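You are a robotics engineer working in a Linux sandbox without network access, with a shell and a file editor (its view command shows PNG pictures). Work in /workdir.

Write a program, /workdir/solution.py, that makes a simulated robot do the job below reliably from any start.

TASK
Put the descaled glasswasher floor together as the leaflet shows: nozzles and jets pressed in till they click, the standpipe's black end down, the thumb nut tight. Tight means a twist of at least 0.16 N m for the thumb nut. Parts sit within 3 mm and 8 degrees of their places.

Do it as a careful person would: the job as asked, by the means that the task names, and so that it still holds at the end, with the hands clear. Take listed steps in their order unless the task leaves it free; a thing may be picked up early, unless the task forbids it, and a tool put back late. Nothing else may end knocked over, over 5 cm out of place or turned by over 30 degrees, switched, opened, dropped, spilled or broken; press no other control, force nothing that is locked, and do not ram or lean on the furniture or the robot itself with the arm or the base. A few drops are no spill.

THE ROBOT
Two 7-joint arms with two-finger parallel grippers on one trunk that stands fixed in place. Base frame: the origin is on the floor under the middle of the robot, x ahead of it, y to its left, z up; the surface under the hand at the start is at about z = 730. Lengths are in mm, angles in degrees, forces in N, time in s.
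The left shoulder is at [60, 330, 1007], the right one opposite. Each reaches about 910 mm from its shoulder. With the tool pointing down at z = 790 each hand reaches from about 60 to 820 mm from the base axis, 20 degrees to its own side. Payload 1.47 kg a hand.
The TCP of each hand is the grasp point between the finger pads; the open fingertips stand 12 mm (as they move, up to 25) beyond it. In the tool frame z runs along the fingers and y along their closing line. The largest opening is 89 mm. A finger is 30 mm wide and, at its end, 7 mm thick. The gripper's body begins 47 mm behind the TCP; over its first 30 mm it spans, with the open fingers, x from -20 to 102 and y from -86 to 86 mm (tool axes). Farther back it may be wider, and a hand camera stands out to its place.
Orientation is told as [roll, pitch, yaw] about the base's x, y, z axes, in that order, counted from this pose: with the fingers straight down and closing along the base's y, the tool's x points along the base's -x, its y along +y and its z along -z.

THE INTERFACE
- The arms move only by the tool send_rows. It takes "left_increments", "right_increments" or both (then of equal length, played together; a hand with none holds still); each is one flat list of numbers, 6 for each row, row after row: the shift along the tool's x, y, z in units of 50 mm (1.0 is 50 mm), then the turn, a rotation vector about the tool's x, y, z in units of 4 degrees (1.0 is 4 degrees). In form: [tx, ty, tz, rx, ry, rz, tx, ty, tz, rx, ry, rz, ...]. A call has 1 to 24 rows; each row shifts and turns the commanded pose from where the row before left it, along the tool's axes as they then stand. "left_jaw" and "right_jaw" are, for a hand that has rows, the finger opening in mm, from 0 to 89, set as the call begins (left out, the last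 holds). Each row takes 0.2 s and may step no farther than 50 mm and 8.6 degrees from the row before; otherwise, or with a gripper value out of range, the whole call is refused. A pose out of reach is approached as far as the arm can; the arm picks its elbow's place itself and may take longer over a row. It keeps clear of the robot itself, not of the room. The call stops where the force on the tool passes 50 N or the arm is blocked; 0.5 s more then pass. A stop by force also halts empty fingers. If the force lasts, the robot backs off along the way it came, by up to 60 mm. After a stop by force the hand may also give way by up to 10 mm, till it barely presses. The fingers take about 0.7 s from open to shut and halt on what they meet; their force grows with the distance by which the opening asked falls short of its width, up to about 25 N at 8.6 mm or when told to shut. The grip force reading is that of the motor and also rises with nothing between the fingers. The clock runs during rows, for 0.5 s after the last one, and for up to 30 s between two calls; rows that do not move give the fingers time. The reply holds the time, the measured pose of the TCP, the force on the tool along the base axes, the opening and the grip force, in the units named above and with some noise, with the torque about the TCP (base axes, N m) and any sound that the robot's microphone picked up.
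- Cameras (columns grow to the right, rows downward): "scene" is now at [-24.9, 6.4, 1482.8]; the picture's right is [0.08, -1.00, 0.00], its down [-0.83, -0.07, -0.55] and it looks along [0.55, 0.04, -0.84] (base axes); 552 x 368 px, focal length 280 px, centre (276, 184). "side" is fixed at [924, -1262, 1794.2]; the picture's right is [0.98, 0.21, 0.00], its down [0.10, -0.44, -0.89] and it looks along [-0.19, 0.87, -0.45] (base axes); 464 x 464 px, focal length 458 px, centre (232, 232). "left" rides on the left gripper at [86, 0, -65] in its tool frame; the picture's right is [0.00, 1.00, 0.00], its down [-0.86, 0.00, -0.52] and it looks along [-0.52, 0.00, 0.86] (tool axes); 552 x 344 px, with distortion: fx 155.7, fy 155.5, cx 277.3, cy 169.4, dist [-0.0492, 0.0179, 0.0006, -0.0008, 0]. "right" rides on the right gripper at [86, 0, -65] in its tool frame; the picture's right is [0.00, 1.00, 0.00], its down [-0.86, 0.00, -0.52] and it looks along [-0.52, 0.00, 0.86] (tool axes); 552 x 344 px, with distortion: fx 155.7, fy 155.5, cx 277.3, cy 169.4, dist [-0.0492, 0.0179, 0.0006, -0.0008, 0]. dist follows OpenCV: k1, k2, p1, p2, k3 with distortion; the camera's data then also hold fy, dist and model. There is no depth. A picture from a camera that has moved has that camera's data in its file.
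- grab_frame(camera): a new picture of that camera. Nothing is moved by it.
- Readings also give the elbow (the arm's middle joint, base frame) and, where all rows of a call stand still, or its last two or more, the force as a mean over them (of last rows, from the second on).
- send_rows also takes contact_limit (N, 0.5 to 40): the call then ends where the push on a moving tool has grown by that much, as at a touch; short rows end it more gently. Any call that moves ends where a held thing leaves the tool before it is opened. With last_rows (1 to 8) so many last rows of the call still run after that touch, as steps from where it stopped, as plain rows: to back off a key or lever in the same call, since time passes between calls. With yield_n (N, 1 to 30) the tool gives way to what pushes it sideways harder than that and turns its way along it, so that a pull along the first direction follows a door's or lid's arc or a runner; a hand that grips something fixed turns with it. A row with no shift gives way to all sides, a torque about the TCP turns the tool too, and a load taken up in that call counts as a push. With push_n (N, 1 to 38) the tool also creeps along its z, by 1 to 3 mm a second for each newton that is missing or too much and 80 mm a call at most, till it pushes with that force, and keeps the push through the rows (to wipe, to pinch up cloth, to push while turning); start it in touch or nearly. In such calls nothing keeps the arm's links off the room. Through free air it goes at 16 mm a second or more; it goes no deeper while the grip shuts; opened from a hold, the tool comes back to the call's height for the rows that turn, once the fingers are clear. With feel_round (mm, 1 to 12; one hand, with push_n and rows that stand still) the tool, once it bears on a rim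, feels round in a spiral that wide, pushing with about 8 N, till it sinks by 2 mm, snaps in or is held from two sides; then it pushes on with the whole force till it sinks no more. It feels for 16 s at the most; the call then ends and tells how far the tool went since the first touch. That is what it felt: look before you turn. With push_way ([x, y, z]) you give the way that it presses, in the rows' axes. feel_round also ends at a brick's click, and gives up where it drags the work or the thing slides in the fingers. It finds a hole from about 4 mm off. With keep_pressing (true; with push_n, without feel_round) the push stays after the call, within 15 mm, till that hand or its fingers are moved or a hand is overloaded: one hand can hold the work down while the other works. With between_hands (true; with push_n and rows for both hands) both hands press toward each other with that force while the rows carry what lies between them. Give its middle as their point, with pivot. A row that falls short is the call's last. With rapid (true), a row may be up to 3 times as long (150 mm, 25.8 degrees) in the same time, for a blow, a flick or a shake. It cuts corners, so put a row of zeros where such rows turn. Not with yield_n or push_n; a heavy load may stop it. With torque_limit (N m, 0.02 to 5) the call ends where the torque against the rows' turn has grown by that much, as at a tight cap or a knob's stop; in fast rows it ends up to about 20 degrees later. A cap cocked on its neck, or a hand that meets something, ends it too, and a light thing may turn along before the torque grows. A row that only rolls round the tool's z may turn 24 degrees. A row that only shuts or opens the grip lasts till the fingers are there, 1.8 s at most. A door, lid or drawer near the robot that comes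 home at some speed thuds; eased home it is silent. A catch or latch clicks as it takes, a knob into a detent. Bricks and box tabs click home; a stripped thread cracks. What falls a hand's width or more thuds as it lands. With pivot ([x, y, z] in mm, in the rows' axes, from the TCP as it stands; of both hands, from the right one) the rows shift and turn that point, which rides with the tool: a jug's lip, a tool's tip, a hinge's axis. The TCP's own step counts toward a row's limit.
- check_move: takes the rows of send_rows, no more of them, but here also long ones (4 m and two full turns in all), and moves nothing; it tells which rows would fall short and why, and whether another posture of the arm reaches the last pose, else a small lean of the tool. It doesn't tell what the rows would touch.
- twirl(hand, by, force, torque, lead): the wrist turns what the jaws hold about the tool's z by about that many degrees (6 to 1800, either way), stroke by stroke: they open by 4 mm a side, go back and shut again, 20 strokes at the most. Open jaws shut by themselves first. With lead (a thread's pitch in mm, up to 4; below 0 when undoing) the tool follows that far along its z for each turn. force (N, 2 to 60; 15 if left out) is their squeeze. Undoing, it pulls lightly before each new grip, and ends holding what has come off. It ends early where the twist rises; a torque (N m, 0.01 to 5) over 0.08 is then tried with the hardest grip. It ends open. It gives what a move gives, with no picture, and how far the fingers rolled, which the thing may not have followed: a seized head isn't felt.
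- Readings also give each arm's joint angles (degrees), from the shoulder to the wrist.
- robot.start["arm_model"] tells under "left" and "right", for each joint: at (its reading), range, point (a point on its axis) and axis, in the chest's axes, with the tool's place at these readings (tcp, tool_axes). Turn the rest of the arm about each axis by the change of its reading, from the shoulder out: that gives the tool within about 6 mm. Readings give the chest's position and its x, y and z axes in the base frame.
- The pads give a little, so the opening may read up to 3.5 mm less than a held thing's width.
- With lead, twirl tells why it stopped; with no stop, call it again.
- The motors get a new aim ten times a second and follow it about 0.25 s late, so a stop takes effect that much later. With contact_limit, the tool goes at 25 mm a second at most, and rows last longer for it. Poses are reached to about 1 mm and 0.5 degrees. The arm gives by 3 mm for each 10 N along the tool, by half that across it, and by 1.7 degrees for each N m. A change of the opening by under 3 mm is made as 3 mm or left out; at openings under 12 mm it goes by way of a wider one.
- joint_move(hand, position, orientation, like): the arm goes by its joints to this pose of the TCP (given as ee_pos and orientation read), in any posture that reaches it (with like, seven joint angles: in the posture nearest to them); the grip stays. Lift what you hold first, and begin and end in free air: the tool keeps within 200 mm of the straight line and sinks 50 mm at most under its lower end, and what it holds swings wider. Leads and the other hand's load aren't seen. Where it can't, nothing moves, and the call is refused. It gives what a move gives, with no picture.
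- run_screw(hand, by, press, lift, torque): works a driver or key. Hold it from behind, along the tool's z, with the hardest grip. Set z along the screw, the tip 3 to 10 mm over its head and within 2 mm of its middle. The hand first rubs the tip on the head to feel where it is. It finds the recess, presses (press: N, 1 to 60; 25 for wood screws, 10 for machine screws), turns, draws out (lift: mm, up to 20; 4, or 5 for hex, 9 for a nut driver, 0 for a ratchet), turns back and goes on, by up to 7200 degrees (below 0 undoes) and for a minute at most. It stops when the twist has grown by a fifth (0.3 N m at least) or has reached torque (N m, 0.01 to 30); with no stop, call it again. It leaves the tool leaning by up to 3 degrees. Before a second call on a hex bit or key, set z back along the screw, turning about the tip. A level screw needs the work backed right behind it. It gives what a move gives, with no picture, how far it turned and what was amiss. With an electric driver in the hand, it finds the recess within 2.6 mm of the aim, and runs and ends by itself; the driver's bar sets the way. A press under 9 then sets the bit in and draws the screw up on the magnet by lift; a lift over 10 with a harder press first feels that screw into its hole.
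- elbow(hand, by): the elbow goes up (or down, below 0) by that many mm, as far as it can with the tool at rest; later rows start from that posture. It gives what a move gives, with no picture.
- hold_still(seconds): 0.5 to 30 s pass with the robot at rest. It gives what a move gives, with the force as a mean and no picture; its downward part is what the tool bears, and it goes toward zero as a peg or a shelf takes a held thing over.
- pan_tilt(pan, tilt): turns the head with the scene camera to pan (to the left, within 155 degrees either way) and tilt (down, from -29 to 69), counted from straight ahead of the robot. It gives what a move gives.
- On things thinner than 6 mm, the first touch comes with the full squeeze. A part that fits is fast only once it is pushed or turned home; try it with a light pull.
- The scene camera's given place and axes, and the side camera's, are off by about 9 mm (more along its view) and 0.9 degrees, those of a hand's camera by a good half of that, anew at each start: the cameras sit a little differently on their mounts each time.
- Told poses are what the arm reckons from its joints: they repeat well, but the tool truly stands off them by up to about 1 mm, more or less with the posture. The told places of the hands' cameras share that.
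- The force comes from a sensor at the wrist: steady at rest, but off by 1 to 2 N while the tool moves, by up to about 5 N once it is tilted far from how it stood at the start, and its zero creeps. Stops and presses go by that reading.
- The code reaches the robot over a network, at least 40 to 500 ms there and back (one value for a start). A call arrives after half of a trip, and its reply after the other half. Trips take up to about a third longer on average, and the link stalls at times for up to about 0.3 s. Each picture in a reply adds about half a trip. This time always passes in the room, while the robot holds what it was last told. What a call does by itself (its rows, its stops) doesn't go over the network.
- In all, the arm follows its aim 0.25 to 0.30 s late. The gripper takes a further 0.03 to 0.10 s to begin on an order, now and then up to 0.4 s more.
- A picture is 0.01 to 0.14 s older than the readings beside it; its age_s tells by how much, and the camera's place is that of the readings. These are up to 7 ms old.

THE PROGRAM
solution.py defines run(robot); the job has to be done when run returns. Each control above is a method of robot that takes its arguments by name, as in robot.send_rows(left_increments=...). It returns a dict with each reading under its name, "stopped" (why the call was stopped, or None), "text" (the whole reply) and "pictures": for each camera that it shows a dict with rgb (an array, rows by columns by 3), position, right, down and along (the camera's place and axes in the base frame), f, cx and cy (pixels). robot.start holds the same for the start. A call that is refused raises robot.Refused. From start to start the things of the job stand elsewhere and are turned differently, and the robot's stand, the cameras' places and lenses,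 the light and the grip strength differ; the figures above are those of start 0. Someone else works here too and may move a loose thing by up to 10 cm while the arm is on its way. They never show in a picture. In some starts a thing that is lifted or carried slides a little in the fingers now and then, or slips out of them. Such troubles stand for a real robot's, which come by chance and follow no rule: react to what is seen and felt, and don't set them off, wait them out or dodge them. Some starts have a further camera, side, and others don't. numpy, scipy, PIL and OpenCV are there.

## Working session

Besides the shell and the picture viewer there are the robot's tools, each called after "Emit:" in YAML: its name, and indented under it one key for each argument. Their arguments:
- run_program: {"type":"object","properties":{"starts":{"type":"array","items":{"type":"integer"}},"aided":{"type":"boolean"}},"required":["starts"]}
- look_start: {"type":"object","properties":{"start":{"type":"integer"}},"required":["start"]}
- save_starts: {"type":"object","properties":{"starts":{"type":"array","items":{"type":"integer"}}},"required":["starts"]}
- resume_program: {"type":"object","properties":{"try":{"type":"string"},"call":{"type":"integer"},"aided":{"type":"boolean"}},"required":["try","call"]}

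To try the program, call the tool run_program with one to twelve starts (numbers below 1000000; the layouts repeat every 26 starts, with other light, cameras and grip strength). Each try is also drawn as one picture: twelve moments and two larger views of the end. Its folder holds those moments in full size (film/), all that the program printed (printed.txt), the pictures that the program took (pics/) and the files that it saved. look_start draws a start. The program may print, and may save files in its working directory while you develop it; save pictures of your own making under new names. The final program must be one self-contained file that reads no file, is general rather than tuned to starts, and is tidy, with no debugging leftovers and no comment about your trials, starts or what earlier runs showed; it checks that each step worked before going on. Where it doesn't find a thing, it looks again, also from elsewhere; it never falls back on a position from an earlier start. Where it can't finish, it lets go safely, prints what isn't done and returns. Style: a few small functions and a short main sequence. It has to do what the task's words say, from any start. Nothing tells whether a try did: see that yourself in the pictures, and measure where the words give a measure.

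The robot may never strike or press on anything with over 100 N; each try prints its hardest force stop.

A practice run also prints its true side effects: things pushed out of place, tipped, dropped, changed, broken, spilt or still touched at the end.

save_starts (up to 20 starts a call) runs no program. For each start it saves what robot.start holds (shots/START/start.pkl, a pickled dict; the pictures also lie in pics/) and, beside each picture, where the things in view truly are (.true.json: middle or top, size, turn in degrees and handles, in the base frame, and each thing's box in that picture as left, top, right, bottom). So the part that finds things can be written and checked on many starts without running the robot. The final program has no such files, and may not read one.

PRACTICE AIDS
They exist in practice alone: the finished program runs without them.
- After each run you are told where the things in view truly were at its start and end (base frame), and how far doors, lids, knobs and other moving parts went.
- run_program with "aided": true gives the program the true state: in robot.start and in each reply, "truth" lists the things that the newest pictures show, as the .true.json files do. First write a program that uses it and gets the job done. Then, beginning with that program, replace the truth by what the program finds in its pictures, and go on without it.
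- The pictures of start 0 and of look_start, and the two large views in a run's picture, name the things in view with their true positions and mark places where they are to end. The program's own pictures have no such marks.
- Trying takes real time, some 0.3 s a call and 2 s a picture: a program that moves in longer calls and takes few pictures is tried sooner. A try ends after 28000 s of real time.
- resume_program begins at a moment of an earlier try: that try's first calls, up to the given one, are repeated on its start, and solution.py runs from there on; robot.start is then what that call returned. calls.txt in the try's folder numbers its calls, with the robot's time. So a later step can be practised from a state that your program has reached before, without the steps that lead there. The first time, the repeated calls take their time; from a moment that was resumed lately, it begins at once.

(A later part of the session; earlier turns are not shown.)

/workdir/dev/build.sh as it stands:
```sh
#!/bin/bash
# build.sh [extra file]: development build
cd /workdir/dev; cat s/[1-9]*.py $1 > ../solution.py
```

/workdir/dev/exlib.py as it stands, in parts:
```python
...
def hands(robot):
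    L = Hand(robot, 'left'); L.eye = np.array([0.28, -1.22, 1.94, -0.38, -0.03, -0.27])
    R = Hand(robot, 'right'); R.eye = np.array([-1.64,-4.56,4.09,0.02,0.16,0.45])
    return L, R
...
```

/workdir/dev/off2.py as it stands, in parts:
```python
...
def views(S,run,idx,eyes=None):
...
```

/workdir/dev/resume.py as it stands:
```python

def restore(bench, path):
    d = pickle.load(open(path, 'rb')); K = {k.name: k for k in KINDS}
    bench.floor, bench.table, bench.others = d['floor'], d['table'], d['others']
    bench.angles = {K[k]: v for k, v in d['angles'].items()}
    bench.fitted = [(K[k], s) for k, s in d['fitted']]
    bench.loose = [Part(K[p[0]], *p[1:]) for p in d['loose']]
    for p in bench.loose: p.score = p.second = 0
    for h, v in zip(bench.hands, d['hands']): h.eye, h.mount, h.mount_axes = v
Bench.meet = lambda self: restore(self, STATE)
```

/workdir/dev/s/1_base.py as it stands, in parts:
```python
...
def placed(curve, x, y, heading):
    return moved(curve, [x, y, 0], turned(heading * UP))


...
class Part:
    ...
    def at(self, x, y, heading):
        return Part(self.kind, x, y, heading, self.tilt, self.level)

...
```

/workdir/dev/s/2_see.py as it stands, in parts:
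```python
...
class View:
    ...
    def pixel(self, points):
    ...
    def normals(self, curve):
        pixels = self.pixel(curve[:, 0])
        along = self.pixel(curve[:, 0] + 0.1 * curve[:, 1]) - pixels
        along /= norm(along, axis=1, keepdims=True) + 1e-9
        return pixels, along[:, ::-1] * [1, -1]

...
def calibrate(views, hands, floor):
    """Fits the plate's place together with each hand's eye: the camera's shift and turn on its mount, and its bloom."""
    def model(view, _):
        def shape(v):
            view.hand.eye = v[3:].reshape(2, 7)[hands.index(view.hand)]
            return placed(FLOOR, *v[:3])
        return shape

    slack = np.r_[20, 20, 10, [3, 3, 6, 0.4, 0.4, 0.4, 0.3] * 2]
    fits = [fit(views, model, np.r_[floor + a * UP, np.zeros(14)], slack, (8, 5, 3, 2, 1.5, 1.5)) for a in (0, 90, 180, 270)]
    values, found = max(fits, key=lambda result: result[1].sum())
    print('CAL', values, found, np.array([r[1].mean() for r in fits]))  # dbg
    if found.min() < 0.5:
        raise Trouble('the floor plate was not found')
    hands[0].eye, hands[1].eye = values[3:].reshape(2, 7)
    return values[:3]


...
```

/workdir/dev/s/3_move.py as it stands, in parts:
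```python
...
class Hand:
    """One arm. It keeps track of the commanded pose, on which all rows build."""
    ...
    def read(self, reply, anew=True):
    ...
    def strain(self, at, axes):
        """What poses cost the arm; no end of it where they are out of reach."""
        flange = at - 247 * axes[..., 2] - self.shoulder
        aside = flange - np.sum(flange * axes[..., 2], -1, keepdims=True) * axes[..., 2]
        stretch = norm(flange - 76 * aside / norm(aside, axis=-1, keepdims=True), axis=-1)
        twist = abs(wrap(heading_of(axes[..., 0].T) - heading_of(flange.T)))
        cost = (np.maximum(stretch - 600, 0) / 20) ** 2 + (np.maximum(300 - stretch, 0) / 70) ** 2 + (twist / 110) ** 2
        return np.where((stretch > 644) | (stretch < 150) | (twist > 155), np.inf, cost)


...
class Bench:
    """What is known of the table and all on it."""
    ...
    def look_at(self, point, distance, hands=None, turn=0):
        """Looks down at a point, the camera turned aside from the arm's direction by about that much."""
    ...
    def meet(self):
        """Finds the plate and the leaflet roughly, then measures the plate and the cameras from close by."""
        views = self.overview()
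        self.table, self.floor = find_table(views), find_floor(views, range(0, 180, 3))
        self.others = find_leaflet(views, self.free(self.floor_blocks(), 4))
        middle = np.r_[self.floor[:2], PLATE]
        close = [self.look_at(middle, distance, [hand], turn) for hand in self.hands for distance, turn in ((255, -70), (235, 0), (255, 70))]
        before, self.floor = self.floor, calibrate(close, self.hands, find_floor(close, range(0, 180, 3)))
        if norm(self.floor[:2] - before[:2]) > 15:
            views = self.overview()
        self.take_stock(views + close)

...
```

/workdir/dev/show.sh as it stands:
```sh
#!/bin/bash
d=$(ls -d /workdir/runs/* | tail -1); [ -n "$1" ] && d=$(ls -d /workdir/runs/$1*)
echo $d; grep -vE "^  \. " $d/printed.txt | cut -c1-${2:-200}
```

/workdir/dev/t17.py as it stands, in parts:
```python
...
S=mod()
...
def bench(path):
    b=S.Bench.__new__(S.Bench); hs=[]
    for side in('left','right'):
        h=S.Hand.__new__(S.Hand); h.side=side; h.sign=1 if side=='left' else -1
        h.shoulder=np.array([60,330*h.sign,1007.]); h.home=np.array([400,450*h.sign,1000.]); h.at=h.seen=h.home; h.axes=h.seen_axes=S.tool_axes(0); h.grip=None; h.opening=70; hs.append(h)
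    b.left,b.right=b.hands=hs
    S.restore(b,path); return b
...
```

View /workdir/runs/026_start3/film.png

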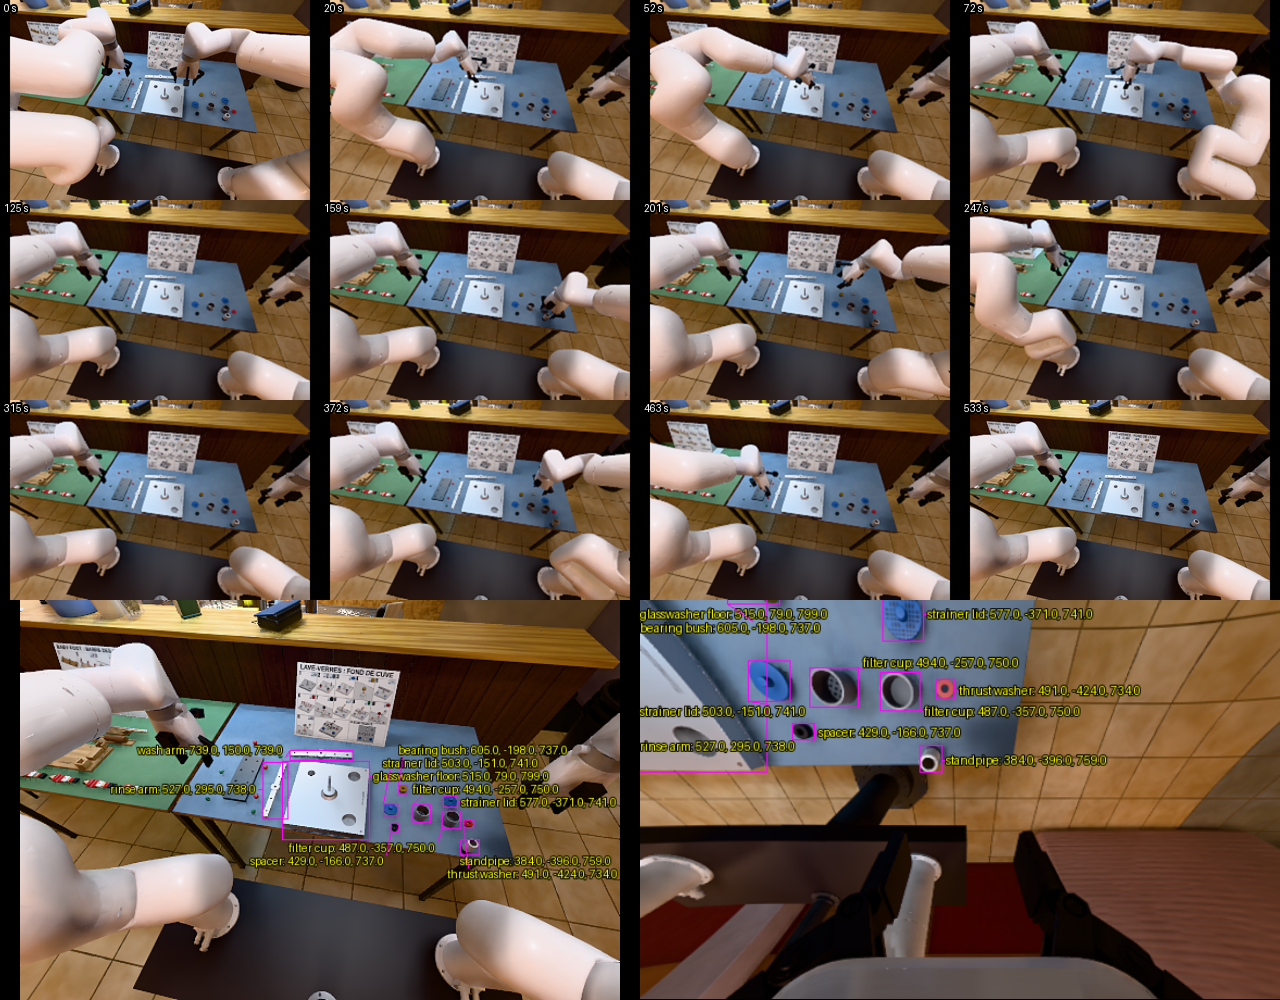

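```bash
cd /workdir/dev; cat > t18.py <<'E'
from t17 import *
b=bench('/workdir/runs/025_start3/state0.pkl'); b.floor=np.array([515,79,0.]); b.loose=[]
H,V,st=views(S,'026_start3',[6]); v0=V[0]
import copy
def mkview(hand):
    v=copy.copy(v0); v.hand=hand; v.told=hand.at+hand.axes@hand.mount; v.told_axes=hand.axes@hand.mount_axes; return v
def travel(self,hand,at,axes,**k): hand.at,hand.axes=at,axes
S.Bench.travel=travel; S.Hand.look=mkview
def analyse(spec,floor,prior=1):
    b.floor=np.array(floor,float)
    for h in b.hands: h.eye=np.zeros(7); h.at=h.home
    vs=[b.look_at(np.r_[b.floor[:2]+off,765],d,[h],t) for h in b.hands for off,d,t in spec]
    rows=[];nuis=[]
    n=len(vs)
    for i,v in enumerate(vs):
        c=S.placed(S.FLOOR,*b.floor); px,nr=v.normals(c); ok=(v.read(v0.free,px)>0.99)
        def f(p):
            v.hand.eye=np.r_[p[3:9],0]; r=np.sum((v.pixel(S.placed(S.FLOOR,*(b.floor+p[:3]))[:,0])-px)*nr,1)[ok]; v.hand.eye=np.zeros(7); return r
        J=np.column_stack([f(d*1e-2)*1e2 for d in np.eye(9)])
        A=np.zeros((len(J),15)); A[:,:3]=J[:,:3]; k=3+6*b.hands.index(v.hand); A[:,k:k+6]=J[:,3:]
        N=np.zeros((len(J),6*n)); N[:,6*i:6*i+6]=J[:,3:]*[.5,.5,.5,.12,.12,.12]
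        rows.append(A); nuis.append(N)
    A=np.vstack(rows);N=np.vstack(nuis); sl=np.r_[20,20,10,[3,3,6,.4,.4,.4]*2]; P=np.diag((prior*0.3/sl)**2)
    K=np.linalg.inv(A.T@A+P); G=K@A.T@N; B=K@P@np.diag(np.r_[0,0,0,sl[3:]])
    return np.sqrt(np.diag(G@G.T+B@B.T)), [len(r) for r in rows]
Z=np.zeros(2)
specs={'old':[(Z,255,-70),(Z,235,0),(Z,255,70)],
'a':[((0,110),240,-60),((-60,0),235,0),((0,-110),240,60)],
'b':[((0,110),240,60),((-60,0),235,0),((0,-110),240,-60)],
'c':[((0,130),240,0),((0,-130),240,0),(Z,255,70),(Z,255,-70)],
'd':[((0,130),240,70),((0,-130),240,70),((0,-130),240,-70),((0,130),240,-70)],
'e':[((0,140),240,0),((0,-140),240,0),((-100,0),220,70),((-100,0),220,-70)],
'f':[((0,170),250,0),((0,-170),250,0),((-130,0),230,80),((0,0),200,-80)],
}
for name,spec in specs.items():
  for pr in(1,10):
    for fl in([515,79,0],[680,-100,30]):
        try: e,n=analyse(spec,fl,pr); print(name,pr,e,n)
        except S.Trouble as t: print(name,t)
E
python3 t18.py
```

```text
old 1 [0.39 0.39 2.1  2.91 0.6  0.31 0.12 0.62 2.01 2.95 0.48 0.31 0.09 0.63 2.  ] [179, 177, 198, 183, 193, 193]
old 1 [0.43 0.43 0.81 0.64 0.62 0.35 0.11 0.14 0.8  1.24 0.57 0.31 0.11 0.25 0.78] [185, 198, 164, 171, 174, 192]
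old 10 [0.39 0.39 0.28 0.97 0.9  0.31 0.17 0.18 0.28 0.94 0.88 0.31 0.16 0.18 0.28] [179, 177, 198, 183, 193, 193]
old 10 [0.43 0.42 0.3  0.96 0.96 0.37 0.18 0.17 0.31 1.04 0.87 0.31 0.16 0.19 0.29] [185, 198, 164, 171, 174, 192]
a 1 [0.5  3.06 1.97 1.98 2.41 0.77 0.1  0.58 1.89 1.48 3.25 0.96 0.1  0.55 1.89] [162, 191, 191, 206, 197, 175]
a 1 [0.59 1.45 0.8  1.06 1.68 0.61 0.14 0.18 0.8  1.71 0.74 0.44 0.12 0.25 0.78] [166, 198, 193, 166, 179, 165]
a 10 [0.5  0.65 0.28 0.81 0.84 0.43 0.15 0.16 0.28 0.81 0.85 0.42 0.13 0.16 0.28] [162, 191, 191, 206, 197, 175]
a 10 [0.52 0.69 0.29 0.82 0.95 0.48 0.16 0.14 0.29 1.02 0.83 0.47 0.17 0.16 0.27] [166, 198, 193, 166, 179, 165]
b 1 [0.41 0.54 0.31 1.05 0.8  0.42 0.18 0.15 0.31 0.97 0.86 0.45 0.16 0.15 0.31] [132, 191, 115, 107, 197, 186]
b 1 [0.42 0.55 0.31 0.98 0.98 0.41 0.23 0.15 0.31 1.06 0.76 0.4  0.17 0.16 0.32] [140, 198, 113, 142, 179, 147]
b 10 [0.41 0.46 0.23 0.96 0.92 0.46 0.19 0.15 0.23 0.85 0.92 0.46 0.18 0.14 0.23] [132, 191, 115, 107, 197, 186]
b 10 [0.42 0.48 0.23 0.89 0.91 0.43 0.2  0.14 0.24 1.02 0.79 0.42 0.17 0.17 0.24] [140, 198, 113, 142, 179, 147]
c 1 [0.38 0.38 0.19 0.73 0.7  0.46 0.12 0.13 0.2  0.69 0.73 0.44 0.13 0.12 0.2 ] [206, 163, 198, 179, 124, 180, 193, 183]
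c 1 [0.42 0.41 0.18 0.73 0.89 0.45 0.16 0.13 0.2  0.74 0.88 0.45 0.16 0.13 0.19] [188, 134, 164, 185, 136, 201, 192, 171]
c 10 [0.38 0.38 0.17 0.7  0.76 0.47 0.13 0.13 0.18 0.71 0.79 0.45 0.15 0.13 0.18] [206, 163, 198, 179, 124, 180, 193, 183]
c 10 [0.41 0.41 0.16 0.72 0.89 0.46 0.16 0.13 0.18 0.71 0.85 0.46 0.16 0.12 0.18] [188, 134, 164, 185, 136, 201, 192, 171]
d 1 [0.32 0.31 0.13 0.64 0.51 0.48 0.11 0.13 0.15 0.7  0.7  0.5  0.15 0.14 0.15] [113, 177, 110, 151, 102, 172, 161, 207]
d 1 [0.34 0.33 0.13 0.62 0.92 0.51 0.21 0.12 0.15 0.69 0.57 0.47 0.13 0.14 0.15] [135, 191, 99, 157, 90, 158, 132, 205]
d 10 [0.32 0.32 0.12 0.66 0.63 0.5  0.13 0.13 0.14 0.66 0.69 0.5  0.14 0.13 0.14] [113, 177, 110, 151, 102, 172, 161, 207]
d 10 [0.34 0.33 0.12 0.62 0.82 0.5  0.18 0.12 0.14 0.67 0.63 0.48 0.14 0.13 0.14] [135, 191, 99, 157, 90, 158, 132, 205]
e 1 [0.38 0.47 0.18 0.65 0.65 0.44 0.12 0.11 0.18 0.7  0.62 0.46 0.13 0.12 0.18] [205, 159, 157, 178, 119, 179, 138, 155]
e 1 [0.37 0.47 0.17 0.72 0.52 0.47 0.1  0.13 0.19 0.66 0.61 0.44 0.12 0.11 0.18] [187, 170, 157, 165, 131, 201, 190, 182]
e 10 [0.38 0.45 0.16 0.62 0.66 0.44 0.12 0.11 0.17 0.67 0.68 0.46 0.14 0.12 0.17] [205, 159, 157, 178, 119, 179, 138, 155]
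e 10 [0.37 0.46 0.16 0.68 0.6  0.47 0.12 0.12 0.17 0.63 0.62 0.45 0.12 0.11 0.17] [187, 170, 157, 165, 131, 201, 190, 182]
f 1 [0.36 0.38 0.16 0.73 0.73 0.44 0.15 0.13 0.17 0.75 0.81 0.45 0.16 0.13 0.17] [206, 153, 153, 179, 147, 178, 127, 177]
f 1 [0.38 0.42 0.15 0.79 0.68 0.48 0.12 0.14 0.17 0.73 0.57 0.48 0.11 0.12 0.17] [187, 162, 156, 167, 174, 202, 172, 170]
f 10 [0.36 0.37 0.15 0.68 0.7  0.43 0.14 0.12 0.16 0.72 0.78 0.46 0.15 0.12 0.16] [206, 153, 153, 179, 147, 178, 127, 177]
f 10 [0.38 0.41 0.14 0.75 0.69 0.47 0.12 0.13 0.16 0.69 0.61 0.48 0.11 0.12 0.16] [187, 162, 156, 167, 174, 202, 172, 170]
```

```bash
cd /workdir/dev; python3 - <<'E'
p='s/3_move.py'; t=open(p).read()
t=t.replace("""        close = [self.look_at(middle, distance, [hand], turn) for hand in self.hands for distance, turn in ((255, -70), (235, 0), (255, 70))]
""","""        close = [self.look_at(middle + [0, aside, 0], 240, [hand], turn) for hand in self.hands
                 for aside, turn in ((130, 70), (-130, 70), (-130, -70), (130, -70))]
""")
t=t.replace("""        cost = (np.maximum(stretch - 600, 0) / 20) ** 2 + (np.maximum(300 - stretch, 0) / 70) ** 2 + (twist / 110) ** 2
""","""        beyond = (stretch - 600) / 20, (300 - stretch) / 70, (-self.sign * at[..., 1] - 100) / 120, twist / 110
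        cost = np.sum(np.maximum(beyond, 0) ** 2, 0)
""")
open(p,'w').write(t)
p='s/2_see.py'; t=open(p).read()
t=t.replace("found.min() < 0.5","found.min() < 0.3")
open(p,'w').write(t)
E
./build.sh
```

```text
(no output)
```

Emit:
run_program:
  starts: [3]

```text
start 3: the program ran to its end; ended at 1329 s after 799 calls; force stops 0; side effects: none; picture: runs/027_start3/film.png
truly, at the start (base frame, mm): glasswasher floor middle [515.0, 79.0, 799.0], turned 0.0 degrees; filter cup middle [494.0, -257.0, 750.0], turned -118.0 degrees; strainer lid middle [577.0, -371.0, 741.0], turned 176.0 degrees; filter cup middle [487.0, -357.0, 750.0], turned 11.0 degrees; strainer lid middle [503.0, -151.0, 741.0], turned -75.0 degrees; standpipe middle [421.0, -348.0, 759.0], turned 87.0 degrees; bearing bush middle [605.0, -198.0, 737.0], turned -9.0 degrees; wash arm middle [739.0, 150.0, 739.0], turned -84.0 degrees; spacer middle [429.0, -166.0, 737.0], turned 108.0 degrees; rinse arm middle [527.0, 295.0, 738.0], turned 0.0 degrees; thrust washer middle [491.0, -424.0, 734.0], turned 162.0 degrees; wash nozzle middle [472.0, 354.0, 740.0], turned -123.0 degrees; wash nozzle middle [623.0, 365.0, 740.0], turned 92.0 degrees; wash nozzle middle [760.0, 458.0, 740.0], turned 28.0 degrees; wash nozzle middle [727.0, 528.0, 740.0], turned 34.0 degrees; rinse jet middle [572.0, 540.0, 737.0], turned 46.0 degrees
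truly, at the end (base frame, mm): glasswasher floor middle [515.0, 79.0, 799.0], turned 0.0 degrees; filter cup middle [415.0, -7.0, 757.0], turned -88.0 degrees; strainer lid middle [615.0, -5.0, 781.0], turned -155.0 degrees; filter cup middle [615.0, -5.0, 757.0], turned 41.0 degrees; strainer lid middle [415.0, -7.0, 781.0], turned -45.0 degrees; standpipe middle [605.0, 165.0, 766.0], turned 161.0 degrees; bearing bush middle [515.0, 79.0, 792.0], turned 25.0 degrees; wash arm middle [515.0, 80.0, 809.0], turned 0.0 degrees; rinse arm middle [514.0, 80.0, 840.0], turned -88.0 degrees; wash nozzle middle [455.0, 80.0, 816.0], turned -49.0 degrees; wash nozzle middle [575.0, 79.0, 816.0], turned 93.0 degrees; wash nozzle middle [630.0, 79.0, 816.0], turned 102.0 degrees; wash nozzle middle [400.0, 80.0, 816.0], turned 108.0 degrees; rinse jet middle [513.0, 135.0, 847.0], turned 102.0 degrees; rinse jet middle [511.0, 192.0, 847.0], turned 86.0 degrees; rinse jet middle [518.0, -32.0, 847.0], turned 92.0 degrees
2  1.3  0.5] w 88.8 J [-17, 6, -2, 111, 0, 62, -110] ez 1291 
  . l 1287.3 [530.3 499.5 954.4] h-90 [-0.  0.] F [-0.2  0.6  0.3] w 88.8 J [-17, 6, -2, 111, 0, 62, -110] ez 1291 
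  . picture 94
  . l 1289.2 [530.6 409.3 954.5] h-90 [-30.  -0.] F [-1.2  0.4  0.4] w 88.8 J [-22, 10, 0, 108, 28, 75, -123] ez 1287 
  . l 1290.3 [530.4 409.9 954.6] h-90 [-30.  -0.] F [-1.1  0.4  0.6] w 88.8 J [-22, 10, 0, 108, 28, 75, -123] ez 1285 
  . picture 95
  . l 1292.5 [530.1 130.4 954.4] h-90 [-30.   0.] F [-0.8  0.4  0.2] w 88.8 J [-2, 4, 15, 118, 34, 55, -97] ez 1295 
  . l 1293.6 [529.9 130.  954.5] h-90 [-30.  -0.] F [-1.1  0.5  0.6] w 88.8 J [-2, 4, 15, 118, 35, 55, -97] ez 1295 
  . picture 96
  . l 1297.3 [399.8 449.9 999.4] h-0 [-0. -0.] F [-0.2  0.9  0.4] w 88.8 J [-28, -22, 8, 133, 3, 68, -22] ez 1297 
  WAY 0 0 0
  . r 1298.2 [ 399.9 -450.1 1000.3] h-0 [0. 0.] F [-0.3 -0.3  0.1] w 71.2 J [-18, -22, -1, 133, 0, 69, -19] ez 1298 
  . r 1301.4 [ 530.6 -499.4  954.2] h90 [0. 0.] F [ 0.  -0.3  0.2] w 88.8 J [-12, 6, -7, 111, 1, 62, -111] ez 1292 
  . r 1302.5 [ 530.2 -499.5  954.4] h90 [0. 0.] F [-0.3 -0.5  0.3] w 88.8 J [-12, 6, -7, 111, 1, 62, -110] ez 1292 
  . picture 97
  . r 1304.4 [ 530.3 -409.6  955. ] h90 [30. -0.] F [-0.9  0.1  0.2] w 88.8 J [-16, 9, -6, 109, 29, 75, -124] ez 1287 
  . r 1305.4 [ 530.1 -409.9  954.7] h90 [30. -0.] F [-0.7 -0.1  0.1] w 88.8 J [-16, 9, -6, 108, 29, 75, -124] ez 1287 
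  . picture 98
  . r 1308.5 [ 529.2 -130.1  954.2] h90 [30. -0.] F [-0.7 -0.1  0.2] w 88.8 J [2, 4, 10, 119, 35, 55, -98] ez 1294 
  . r 1310.4 [ 529.4 -129.5  954. ] h90 [30. -0.] F [-0.6 -0.4  0. ] w 88.8 J [2, 4, 10, 119, 35, 55, -97] ez 1294 
  . picture 99
  . r 1314.0 [ 399.2 -449.3  999.3] h0 [0. 0.] F [-0.4  0.   0.3] w 88.8 J [-21, -22, 1, 133, 0, 68, -19] ez 1298 
REFLOOR [0.5  0.24 0.04] [0.   0.69 0.58 0.   0.52 0.78]
LEAF [850.  88.  -1.] 0.45
RACK [562. 432. 178.] 0.4
STOCK 0 of 0 
  WAY 0 0 0
  . l 1323.2 [508.5  85.9 947.5] h-29 [ -7. -13.] F [-0.7  0.3  0.1] w 70.0 J [-9, 0, 38, 126, 0, 39, 0] ez 1301 
  . l 1325.1 [507.5  84.6 947.3] h-29 [ -7. -13.] F [-0.5  0.5  0. ] w 70.0 J [-9, 0, 38, 126, 0, 39, 0] ez 1301 
  . picture 100
  ARM [515.19  81.73 272.11  -1.02] [0.31]
ALIGN rinse arm -1.8
  WAY 0 0 0
  . l 1328.1 [399.6 449.2 999.9] h0 [-0.  0.] F [-0.1  0.9  0.3] w 70.0 J [-29, -22, 8, 133, 3, 69, -22] ez 1296 
  WAY 0 0 0
  . r 1329.0 [ 399.6 -449.1  999.3] h0 [-0.  0.] F [-0.1 -0.2  0.2] w 88.8 J [-21, -22, 1, 133, 0, 68, -19] ez 1298
```

```bash
cd /workdir/dev; ./show.sh 027 220 | grep -v -E "WAY|slide|press "
```

```text
/workdir/runs/027_start3
LEAF [856.  84.  -1.] 0.32
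CAL [515.3   80.04   0.3   -4.82   2.44   6.9   -0.23   0.4   -0.67   0.49  -0.55  -1.62  -4.1    0.08   0.11   0.15  -0.  ] [0.73 0.8  0.68 0.52 0.97 0.91 0.94 0.86] [0.8  0.3  0.6  0.27]
LEAF [850.  88.  -1.] 0.49
RACK [562. 436.   0.] 0.5
STOCK 19 of 19 arm(528,296) 0.58/0.28 arm(740,150) 0.54/0.22 standpipe(422,-348) 0.89/0.21 bush(606,-196) 0.77/0.11 nut(632,-290) 0.75/0.26 cup(494,-256) 0.75/0.19 cup(488,-356) 0.71/0.19 nozzle(474,354) 0.67/0.07 washer
  LOCATE standpipe 0 [ 420.7  -348.35   -0.  ] [0.83]
PLAN standpipe 0 4.9 right lean 10 h 330 gap 16 1.1 (np.float64(3.8), 10, (90, 85), 45)
  LOCATE standpipe 0 [ 420.82 -347.82   -0.  ] [0.88]
  HELD standpipe [0.13 0.29] [0.68]
  FLOOR [-0.53 -0.08 -0.02] [0.97]
  LOWER [-0.52  0.16 -0.  ] [-0.5  0.   0.4]
DONE standpipe 1 clock 66.5 138.1
  LOCATE filter cup 0 [ 485.58 -357.22   -0.  ] [0.51]
PLAN filter cup 0 0.9 right lean 0 h 0 gap 16 0.0 (np.float64(0.9), 0, (100, -85), 30)
  LOCATE filter cup 0 [ 487.62 -358.16   -0.  ] [0.5]
  HELD filter cup [-0.12 -0.2 ] [0.79]
  FLOOR [-0.08 -1.07  0.04] [0.64]
  LOWER [-0.28  0.29 -0.2 ] [-1.  -0.6  1.4]
DONE filter cup 2 clock 66.5 164.6
  LOCATE filter cup 0 [ 492.95 -257.56   -0.  ] [0.51]
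PLAN filter cup 0 0.9 right lean 0 h 15 gap 16 0.0 (np.float64(0.9), 0, (-100, -85), 45)
  LOCATE filter cup 0 [ 494.97 -256.31   -0.  ] [0.81]
  HELD filter cup [-0.43  0.41] [0.86]
  FLOOR [-0.15  0.03  0.04] [0.98]
  LOWER [ 0.02 -0.02 25.8 ] [-0.4 -0.4  0.3]
  LOWER [-0.22 -0.01 -0.3 ] [ 3.3 -0.9 12.1]
DONE filter cup 3 clock 66.5 212.3
  LOCATE strainer lid 0 [ 577.26 -370.72   -0.  ] [0.75]
PLAN strainer lid 0 0.9 right lean 0 h 0 gap 16 0.0 (np.float64(0.9), 0, (100, -85), 30)
  LOCATE strainer lid 0 [ 578.06 -370.61   -0.  ] [0.76]
  HELD strainer lid [0.2  0.25] [0.73]
  FLOOR [-0.52 -1.45  0.03] [0.6]
  LOWER [-0.21 -0.    0.3 ] [-0.2  0.3  0. ]
DONE strainer lid 4 clock 66.5 239.8
  LOCATE strainer lid 0 [ 502.38 -150.22   -0.  ] [0.83]
PLAN strainer lid 0 0.9 right lean 0 h 15 gap 16 0.0 (np.float64(0.9), 0, (-100, -85), 45)
  LOCATE strainer lid 0 [ 502.87 -150.27   -0.  ] [0.74]
  HELD strainer lid [1.31 0.07] [0.66]
  FLOOR [-0.22 -0.01  0.06] [0.94]
  LOWER [-0.17 -0.09  0.1 ] [-0.4  0.1 -0.1]
DONE strainer lid 5 clock 66.5 268.4
  LOCATE bush 0 [ 605.14 -197.59   -0.  ] [0.99]
PLAN bush 0 0.6 right lean 0 h 15 gap 16 0.0 (np.float64(0.6), 0, (0, 0), 45)
  LOCATE bush 0 [ 606.13 -196.98   -0.  ] [1.]
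  HELD bush [-0.46 -0.08] [0.81]
  FLOOR [-0.03 -0.1   0.09] [0.85]
  LOWER [-0.66  0.02  0.1 ] [-0.3  0.  -1. ]
DONE bush 6 clock 66.5 297.8
  LOCATE wash arm 0 [739.77 149.74  95.86] [0.63]
PLAN wash arm 0 3.5 left lean 10 h 276 gap 16 1.9 (np.float64(1.6), 10, (0, 0), 320)
  LOCATE wash arm 0 [740.52 150.79  95.88] [0.73]
  HELD wash arm [0.53 0.11] [0.44]
  FLOOR [ 1.26 -0.07 -0.06] [0.76]
  LOWER [-0.38  0.35 56.9 ] [-0.4 -0.9  0.5]
  LOWER [ 0.   -0.1   0.21] [-0.6 -0.2  0.2]
DONE wash arm 7 clock 336.0 297.8
  REST [(5, 0, 336), (9, 180, 29), (16, 90, 240), (17, 90, 86), (17, 90, 263), (19, 90, 124)]
  LOCATE nozzle 0 [727.74 527.14 -23.45] [0.72]
PLAN nozzle 0 2.8 left lean 10 h 15 gap 16 0.0 (np.float64(2.8), 10, (-115, 0), 410)
  REST [(9, 0, 359), (37, 180, 3), (47, 90, 222), (48, 90, 44), (48, 90, 6), (50, 90, 83)]
  LOCATE nozzle 0 [727.69 527.41  -0.99] [0.76 0.72]
  HELD nozzle [-0.87 -0.77] [0.39]
  TOUCH [ 0.36 -0.36 -0.2 ] [ 0.1 -0.7  0.8]
  HELD nozzle [ 0.28 -0.05] [0.47]
  ARM [515.22  79.53 320.43  -0.47] [0.61]
DONE nozzle 8 clock 387.5 297.8
  REST [(7, 0, 345), (14, 180, 17), (20, 90, 239), (22, 90, 40), (22, 90, 265), (22, 90, 80)]
  LOCATE nozzle 0 [760.54 457.44 -14.84] [0.81]
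PLAN nozzle 0 2.9 left lean 10 h 15 gap 16 0.0 (np.float64(2.9), 10, (115, 0), np.float64(410.4326828106054))
  REST [(17, 0, 331), (47, 180, 295), (54, 90, 224), (56, 90, 45), (57, 90, 8), (59, 90, 190)]
  LOCATE nozzle 0 [760.48 457.76 -28.13] [0.74 0.61]
  HELD nozzle [-1.79 -1.48] [0.5]
  TOUCH [-1.28  0.19  0.3 ] [-0.1 -0.5  0.6]
  HELD nozzle [ 0.48 -0.08] [0.5]
  ARM [515.49  79.13 320.59  -0.79] [0.53]
DONE nozzle 9 clock 443.9 297.8
  REST [(5, 0, 343), (9, 180, 335), (17, 90, 44), (17, 90, 226), (19, 90, 10), (19, 90, 248)]
  LOCATE nozzle 0 [472.81 353.45 -16.29] [0.84]
PLAN nozzle 0 4.4 left lean 0 h 15 gap 16 0.4 (np.float64(4.1), 0, (-60, 0), np.float64(410.58695757788126))
  REST [(9, 0, 1), (34, 180, 328), (39, 90, 43), (40, 90, 193), (42, 90, 10), (42, 90, 216)]
  LOCATE nozzle 0 [472.82 353.9    1.39] [0.79 0.67]
  HELD nozzle [-0.25 -0.27] [0.77]
  TOUCH [ 0.5  -0.57  0.  ] [ 0.  -0.2  1. ]
  HELD nozzle [ 0.05 -0.11] [0.76]
  ARM [514.61  79.87 320.96  -0.84] [0.61]
DONE nozzle 10 clock 493.2 297.8
  REST [(6, 0, 10), (11, 180, 353), (17, 90, 232), (18, 90, 43), (18, 90, 249), (21, 90, 86)]
  LOCATE nozzle 0 [623.47 364.32  10.63] [0.8]
PLAN nozzle 0 5.8 left lean 0 h 90 gap 16 1.6 (np.float64(4.1), 0, (60, 0), np.float64(410.9630383131742))
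  REST [(12, 0, 6), (39, 180, 359), (41, 90, 50), (41, 90, 260), (44, 90, 244), (45, 90, 81)]
  LOCATE nozzle 0 [623.71 364.42   6.51] [0.79 0.6 ]
  HELD nozzle [ 0.56 -0.15] [0.71]
  TOUCH [ 0.53 -0.21 -0.2 ] [-0.1  0.   0.9]
  HELD nozzle [ 0.21 -0.11] [0.68]
  ARM [514.8   79.54 323.33  -3.91] [0.46]
  HELD nozzle [-0.13  0.17] [0.65]
  ARM [515.72  79.1  322.87  -2.92] [0.43]
  HELD nozzle [-0.01  0.08] [0.66]
  ARM [516.16  78.35 322.8   -2.76] [0.44]
DONE nozzle 11 clock 585.8 297.8
  ARM [515.74  79.99 322.14  -0.44] [0.28]
ALIGN wash arm 38.2
  ARM [514.61  80.26 359.68  -2.51] [0.29]
ALIGN wash arm 0.6
  LOCATE spacer 0 [ 429.96 -166.67   -0.  ] [0.84]
PLAN spacer 0 3.2 right lean 10 h 30 gap 16 0.1 (np.float64(3.1), 10, (0, 0), 45)
  LOCATE spacer 0 [ 429.14 -165.49   -0.  ] [0.83]
  HELD spacer [-0.08 -0.06] [0.5]
  FLOOR [-0.01 -0.08  0.  ] [0.76]
  LOWER [-0.52  0.16  0.1 ] [-0.3  0.2 -0.1]
DONE spacer 12 clock 615.3 638.2
  LOCATE rinse arm 0 [527.84 294.28  -0.55] [0.69]
PLAN rinse arm 0 0.5 left lean 0 h -1 gap 16 0.0 (np.float64(0.5), 0, (0, 0), 330)
  LOCATE rinse arm 0 [527.94 294.7   -0.49] [0.88]
  HELD rinse arm [-0.86 -0.32] [0.77]
  FLOOR [ 1.07 -0.11 -0.11] [0.71]
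  LOWER [-0.26 -0.13 24.8 ] [0.2 0.2 0.7]
  LOWER [-0.24 -0.03  0.1 ] [-0.2  0.2  0.6]
DONE rinse arm 13 clock 671.0 638.2
  REST [(4, 90, 103), (4, 90, 104), (25, 0, 355), (28, 180, 356), (28, 90, 273), (29, 90, 292)]
  LOCATE jet 90 [699.68 321.76 104.2 ] [0.77]
PLAN jet 90 6.6 left lean 0 h 104 gap 16 0.9 (np.float64(5.7), 10, (112, 0), 420)
  REST [(23, 90, 101), (23, 90, 102), (24, 90, 102), (44, 180, 31), (51, 90, 274), (51, 90, 282)]
  LOCATE jet 90 [700.16 322.4  102.6 ] [0.62 0.81]
HAND OVER [620. 180. 860.]
  OFFERED [-0.41 -0.34] [0.83]
  HELD jet [ 0.15 -0.5 ] [0.64]
  TOUCH [-0.55 -0.41 -0.5 ] [-0.3  0.1  0.2]
  HELD jet [0.27 0.26] [0.82]
  ARM [515.47  80.   330.17  -0.36] [0.91]
DONE jet 14 clock 712.2 757.6
  REST [(14, 90, 54), (14, 90, 55), (30, 90, 230), (31, 90, 32), (31, 90, 214), (31, 0, 328)]
  LOCATE jet 90 [431.97 534.93  54.15] [0.66]
PLAN jet 90 9.6 left lean 0 h 54 gap 16 3.9 (np.float64(5.7), 10, (-112, 0), np.float64(420.174317396925))
  REST [(27, 90, 54), (27, 90, 54), (28, 90, 54), (50, 180, 88), (53, 90, 232), (53, 90, 238)]
  LOCATE jet 90 [432.52 535.46  55.11] [0.52 0.8 ]
HAND OVER [590. 180. 860.]
  OFFERED [ 0.03 -0.26] [0.82]
  HELD jet [ 0.67 -0.15] [0.78]
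  TOUCH [0.48 0.01 0.57] [0.  0.3 0.1]
  HELD jet [-0.74  0.28] [0.67]
  ARM [515.3   80.13 328.02  -0.23] [0.9]
DONE jet 15 clock 801.6 845.2
  REST [(4, 90, 137), (4, 90, 137), (4, 90, 137), (25, 0, 319), (26, 180, 359), (32, 90, 318)]
  LOCATE jet 90 [572.94 539.26 137.62] [0.74]
PLAN jet 90 7.3 left lean 0 h 138 gap 16 0.7 (np.float64(6.7), 10, (-55, 0), np.float64(418.01612179256296))
  REST [(55, 90, 136), (55, 90, 136), (55, 90, 135), (79, 180, 353), (88, 90, 308), (89, 90, 313)]
  LOCATE jet 90 [573.22 539.68 134.34] [0.66 0.67]
HAND OVER [620. 150. 860.]
  OFFERED [-1.11 -0.65] [0.87]
  HELD jet [ 0.18 -0.28] [0.75]
  TOUCH [ 0.3   0.28 -0.96] [-0.4 -0.2  0.6]
  HELD jet [0.34 0.11] [0.76]
  ARM [514.82  80.94 329.68  -0.14] [0.79]
DONE jet 16 clock 883.4 925.2
  REST [(9, 90, 7), (9, 90, 8), (10, 90, 8), (31, 90, 180), (32, 90, 168), (32, 90, 198)]
  LOCATE jet 90 [405.63 343.97   5.85] [0.83]
PLAN jet 90 inf left lean 0 h 6 gap 16 0.3 None
  REST [(20, 90, 8), (20, 90, 8), (20, 90, 8), (55, 180, 24), (56, 90, 185), (57, 90, 199)]
  LOCATE jet 90 [405.45 343.92   8.24] [0.81 0.88]
SET DOWN 440.0 330.0 270
  REST [(19, 90, 270), (19, 90, 270), (41, 90, 87), (43, 90, 101), (43, 0, 14), (48, 90, 65)]
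  LOCATE jet 90 [445.68 330.92 271.05] [0.8]
PLAN jet 90 8.0 left lean 0 h 271 gap 16 1.3 (np.float64(6.8), 10, (55, 0), np.float64(419.6797200455939))
  REST [(43, 90, 270), (43, 90, 270), (43, 90, 271), (73, 90, 90), (73, 90, 96), (74, 90, 85)]
  LOCATE jet 90 [445.76 330.63 269.62] [0.74 0.81]
HAND OVER [590. 180. 860.]
  OFFERED [ 0.03 -0.94] [0.85]
  HELD jet [ 0.47 -0.08] [0.67]
  TOUCH [-0.09 -0.01  0.25] [ 0.2 -0.1  0.4]
  HELD jet [-0.59  0.06] [0.84]
  ARM [515.47  80.29 331.04  -1.59] [0.79]
DONE jet 17 clock 980.0 1017.9
  ARM [516.11  79.25 329.52   0.45] [0.43]
ALIGN rinse arm -59.2
  ARM [515.56  80.69 275.54  -0.96] [0.29]
ALIGN rinse arm -5.2
  ARM [515.39  81.22 272.16  -0.94] [0.3]
ALIGN rinse arm -1.9
  LOCATE washer 0 [ 491.04 -423.46    0.  ] [0.97]
PLAN washer 0 2.6 right lean 0 h 345 gap 16 0.0 (np.float64(2.6), 0, (0, 0), 30)
  LOCATE washer 0 [ 491.62 -423.32    0.  ] [0.99]
  HELD washer [ 0.25 -0.17] [0.74]
  FLOOR [-0.09 -0.16  0.03] [0.7]
  LOWER [ 0.48 -0.02  0.1 ] [ 0.  -0.2  0.5]
DONE washer 18 clock 1057.3 1083.8
  LOCATE thumb nut 0 [ 630.63 -290.69   -0.  ] [0.85]
PLAN thumb nut 0 0.0 right lean 0 h 0 gap 16 0.0 (np.float64(0.0), 0, (0, 0), 45)
  LOCATE thumb nut 0 [ 631.69 -290.53   -0.  ] [0.73]
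  HELD thumb nut [-0.28 -0.23] [0.73]
  FLOOR [ 0.02 -0.11  0.09] [0.72]
  LOWER [-0.27 -0.06  2.1 ] [0.1 0.3 0.3]
  LOWER [-0.07 -0.08  1.5 ] [-2.8 -3.6  3.7]
DONE thumb nut 19 clock 1057.3 1269.5
  ARM [516.01  80.14 362.62   0.2 ] [0.3]
ALIGN wash arm -2.3
  ARM [515.1   80.04 271.99  -0.14] [0.25]
Trying again: the rinse arm does not show on the spindle
REFLOOR [0.5  0.24 0.04] [0.   0.69 0.58 0.   0.52 0.78]
LEAF [850.  88.  -1.] 0.45
RACK [562. 432. 178.] 0.4
STOCK 0 of 0 
  ARM [515.19  81.73 272.11  -1.02] [0.31]
ALIGN rinse arm -1.8
```

View /workdir/runs/027_start3/film.png

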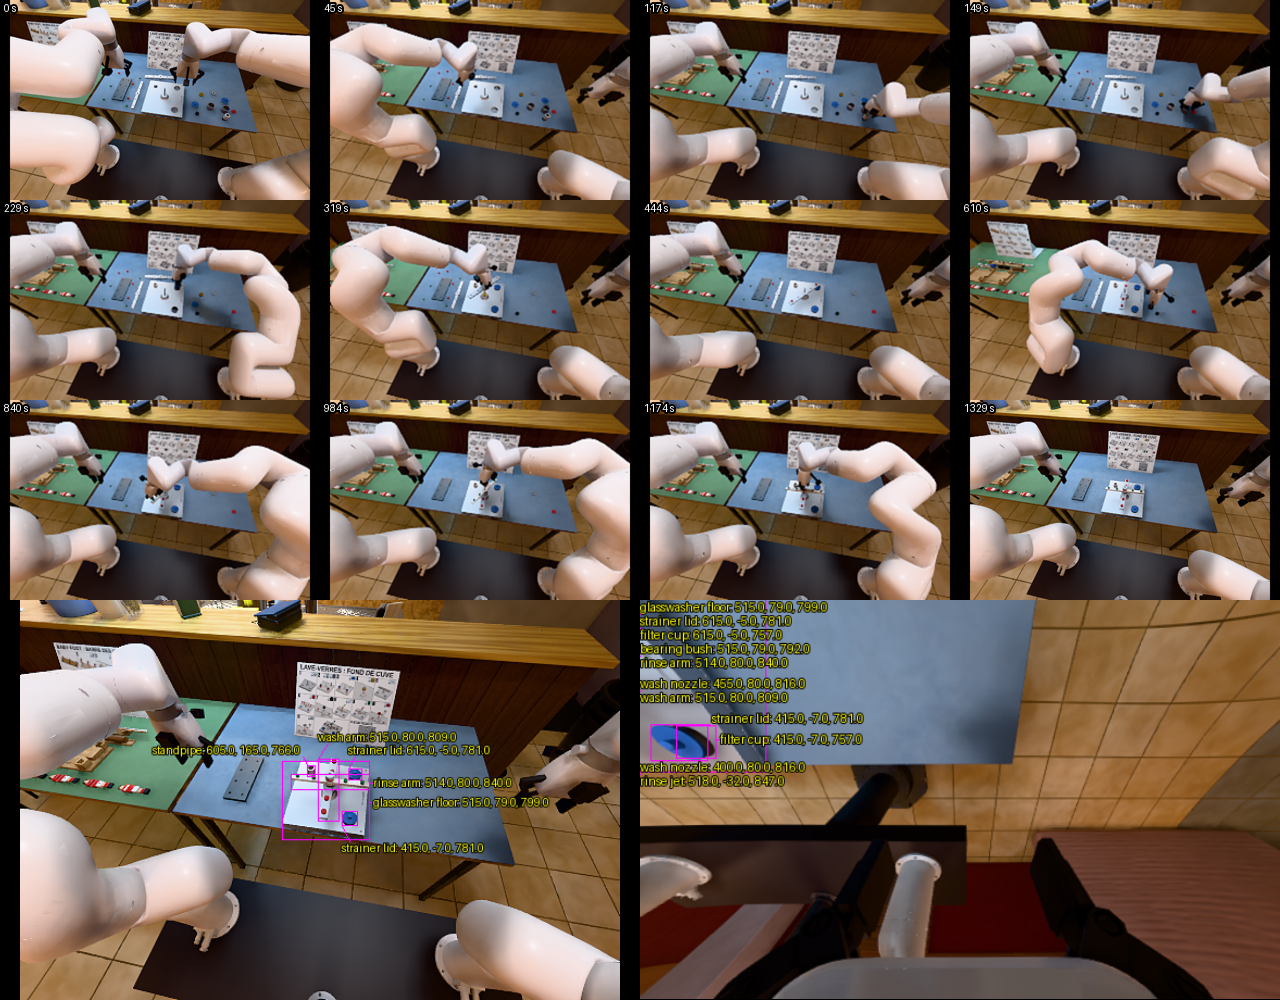

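```bash
cd /workdir/runs/027_start3; ls -l --time-style=full-iso state*.pkl printed.txt calls.txt film.png | awk '{print $7,$9}' | sort; ls pics | wc -l; ls -l --time-style=full-iso pics | awk '{print $7,$9}' | sort | sed -n '1,12p;100,104p'; awk '{print $4}' calls.txt | sort | uniq -c; nproc; uptime; ps aux --sort=-%cpu | head -5
```

```text
00:00:00.000000000 calls.txt
00:00:00.000000000 film.png
13:52:59.530112727 state0.pkl
13:53:51.421097174 state1.pkl
13:54:26.453129346 state2.pkl
13:55:57.055179736 state3.pkl
13:56:32.779493616 state4.pkl
13:57:08.425458672 state5.pkl
13:57:44.648479512 state6.pkl
13:58:43.631651177 state7.pkl
14:00:15.237330227 state8.pkl
14:02:03.188529222 state9.pkl
14:03:40.532289330 state10.pkl
14:07:06.143766545 state11.pkl
14:08:17.468483003 state12.pkl
14:09:25.731118145 state13.pkl
14:12:12.383904341 state14.pkl
14:14:41.587904988 state15.pkl
14:17:17.246717610 state16.pkl
14:20:31.073349147 state17.pkl
14:22:06.085684224 state18.pkl
14:31:22.899291935 state19.pkl
14:31:37.947422558 printed.txt
212
 
00:00:00.000000000 000_left.json
00:00:00.000000000 000_left.png
00:00:00.000000000 000_right.json
00:00:00.000000000 000_right.png
00:00:00.000000000 000_scene.json
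00:00:00.000000000 000_scene.png
00:00:00.000000000 004_left.json
00:00:00.000000000 004_left.png
00:00:00.000000000 007_right.json
00:00:00.000000000 007_right.png
00:00:00.000000000 011_left.json
00:00:00.000000000 314_left.json
00:00:00.000000000 314_left.png
00:00:00.000000000 321_left.json
00:00:00.000000000 321_left.png
00:00:00.000000000 329_left.json
    103 grab_frame
      2 hold_still
     13 joint_move
    678 send_rows
      3 twirl
2
 14:33:19 up  4:43,  0 users,  load average: 0.02, 0.02, 0.01
USER       PID %CPU %MEM    VSZ   RSS TTY      STAT START   TIME COMMAND
root         1  0.2  0.3  65248 13116 ?        S<Ll 09:49   0:38 /process_api --firecracker-init --addr 0.0.0.0:2024 --max-ws-buffer-size 32768 --block-local-connections --log-vsock-port 5002 --control-vsock-port 5001 --listen-vsock-port 2024 --tcp-readiness-only --auth-required
root      4595  0.1  0.0      0     0 ?        I    14:31   0:00 [kdamond.0]
root      3118  0.0  0.0      0     0 ?        I    12:33   0:01 [kworker/1:2-events]
```

```bash
cd /workdir/runs/027_start3; awk '/DONE nozzle 10/,/DONE nozzle 11/' printed.txt | cut -c1-170 | grep -vE "^  \. (l|r) " | head -120
```

```text
DONE nozzle 10 clock 493.2 297.8
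  WAY 0 0 0
  . picture 47
  REST [(6, 0, 10), (11, 180, 353), (17, 90, 232), (18, 90, 43), (18, 90, 249), (21, 90, 86)]
  LOCATE nozzle 0 [623.47 364.32  10.63] [0.8]
PLAN nozzle 0 5.8 left lean 0 h 90 gap 16 1.6 (np.float64(4.1), 0, (60, 0), np.float64(410.9630383131742))
  WAY 0 0 0
  . picture 48
  REST [(12, 0, 6), (39, 180, 359), (41, 90, 50), (41, 90, 260), (44, 90, 244), (45, 90, 81)]
  LOCATE nozzle 0 [623.71 364.42   6.51] [0.79 0.6 ]
  WAY 25 25 0
  . picture 49
  HELD nozzle [ 0.56 -0.15] [0.71]
  TOUCH [ 0.53 -0.21 -0.2 ] [-0.1  0.   0.9]
  WAY 0 50 0
  . picture 50
  HELD nozzle [ 0.21 -0.11] [0.68]
  ARM [514.8   79.54 323.33  -3.91] [0.46]
    slide [-2.81 -0.01 -2.77] [-3.38 -0.15  7.3 ]
    slide [-1.93  0.06 -2.77] [-4.22 -0.02  7.3 ]
    slide [-1.49  0.06 -2.77] [-4.46 -0.2   7.7 ]
    slide [-1.41  0.12 -2.77] [-4.24 -0.16  7.4 ]
    slide [-0.41  0.12 -2.67] [-4.16 -0.11  6.7 ]
    slide [ 0.67  0.23 -3.06] [-4.32 -0.22  7.2 ]
    slide [ 1.31  0.21 -3.06] [-4.16 -0.11  7.  ]
    slide [ 2.17  0.39 -3.07] [-3.22 -0.03  6.5 ]
    slide [ 2.41  0.35 -3.07] [-5.02 -0.12  7.2 ]
    slide [ 2.43  0.39 -3.06] [-6.46  0.3   8.  ]
    slide [ 2.59  0.24 -2.86] [-7.12  0.69  8.4 ]
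    slide [ 2.6   0.14 -2.85] [-10.5    0.54  10.  ]
    slide [ 2.6   0.14 -2.85] [-10.58   0.48  10.1 ]
    slide [ 2.64  0.18 -2.84] [-14.12   0.21  11.6 ]
    slide [ 2.72  0.24 -2.84] [-13.9    0.25  11.4 ]
  WAY 0 0 0
  . picture 51
  HELD nozzle [-0.13  0.17] [0.65]
  ARM [515.72  79.1  322.87  -2.92] [0.43]
    slide [-3.26  0.09 -2.76] [-4.1   0.28  8.2 ]
    slide [-2.88  0.18 -2.86] [-5.26 -0.34  8.8 ]
    slide [-2.52  0.2  -2.96] [-5.18 -0.28  8.8 ]
    slide [-1.08  0.34 -2.76] [-4.94  0.4   8.4 ]
    slide [-0.64  0.37 -2.76] [-3.82 -0.26  6.6 ]
    slide [ 1.16  0.19 -2.96] [-3.26  0.17  7.  ]
    slide [ 1.18  0.25 -2.96] [-3.46  0.26  6.5 ]
    slide [ 1.34  0.24 -2.96] [-4.9  -0.32  6.9 ]
    slide [ 1.36  0.21 -2.95] [-6.9   0.17  8.1 ]
    slide [ 1.38  0.2  -2.95] [-9.46 -0.76 10.5 ]
    slide [ 1.28  0.42 -3.14] [-11.24  -0.23  11.4 ]
    slide [ 1.38  0.46 -3.14] [-12.98  -0.92  12.3 ]
    slide [ 1.34  0.52 -3.13] [-14.14  -0.54  12.4 ]
    slide [ 1.36  0.52 -3.13] [-15.87  -1.23  13.2 ]
    slide [ 1.37  0.56 -3.12] [-17.52  -0.72  13.9 ]
  WAY 0 0 0
  . picture 52
  HELD nozzle [-0.01  0.08] [0.66]
  ARM [516.16  78.35 322.8   -2.76] [0.44]
    slide [-2.87 -0.07 -3.06] [-3.96 -0.74  8.3 ]
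    slide [-1.23  0.14 -4.57] [-0.78  0.04  3.7 ]
    slide [-1.23  0.14 -4.67] [-1.22 -0.05  4.3 ]
    slide [-1.14  0.11 -4.76] [-3.96 -0.24  5.3 ]
    slide [-1.14  0.1  -4.76] [-4.1  -0.22  5.4 ]
    slide [-1.02  0.2  -4.75] [-7.14 -0.52  6.5 ]
    press [562.73  42.23 809.24] [-2.   -0.01  4.5 ]
    press [562.57  42.32 809.13] [0.8 0.1 4.5]
    press [562.62  42.28 808.93] [ 0.42 -0.06  6.  ]
    press [562.52  42.18 808.73] [-0.48  0.14  7.4 ]
    press [562.52  42.18 808.53] [-1.3  -0.11  9.1 ]
    press [562.3   42.19 807.93] [-0.34  0.62  9.3 ]
    press [562.25  42.26 807.82] [0.52 0.14 9.9 ]
    press [562.14  42.19 807.52] [ 1.1   0.71 10.8 ]
    press [562.38  42.23 807.02] [ 0.52  0.64 12.2 ]
    press [562.38  42.23 806.52] [-0.26  0.68 13.6 ]
    press [562.2   42.22 802.82] [ 1.32  0.75 10.2 ]
  WAY 50 25 0
DONE nozzle 11 clock 585.8 297.8
```

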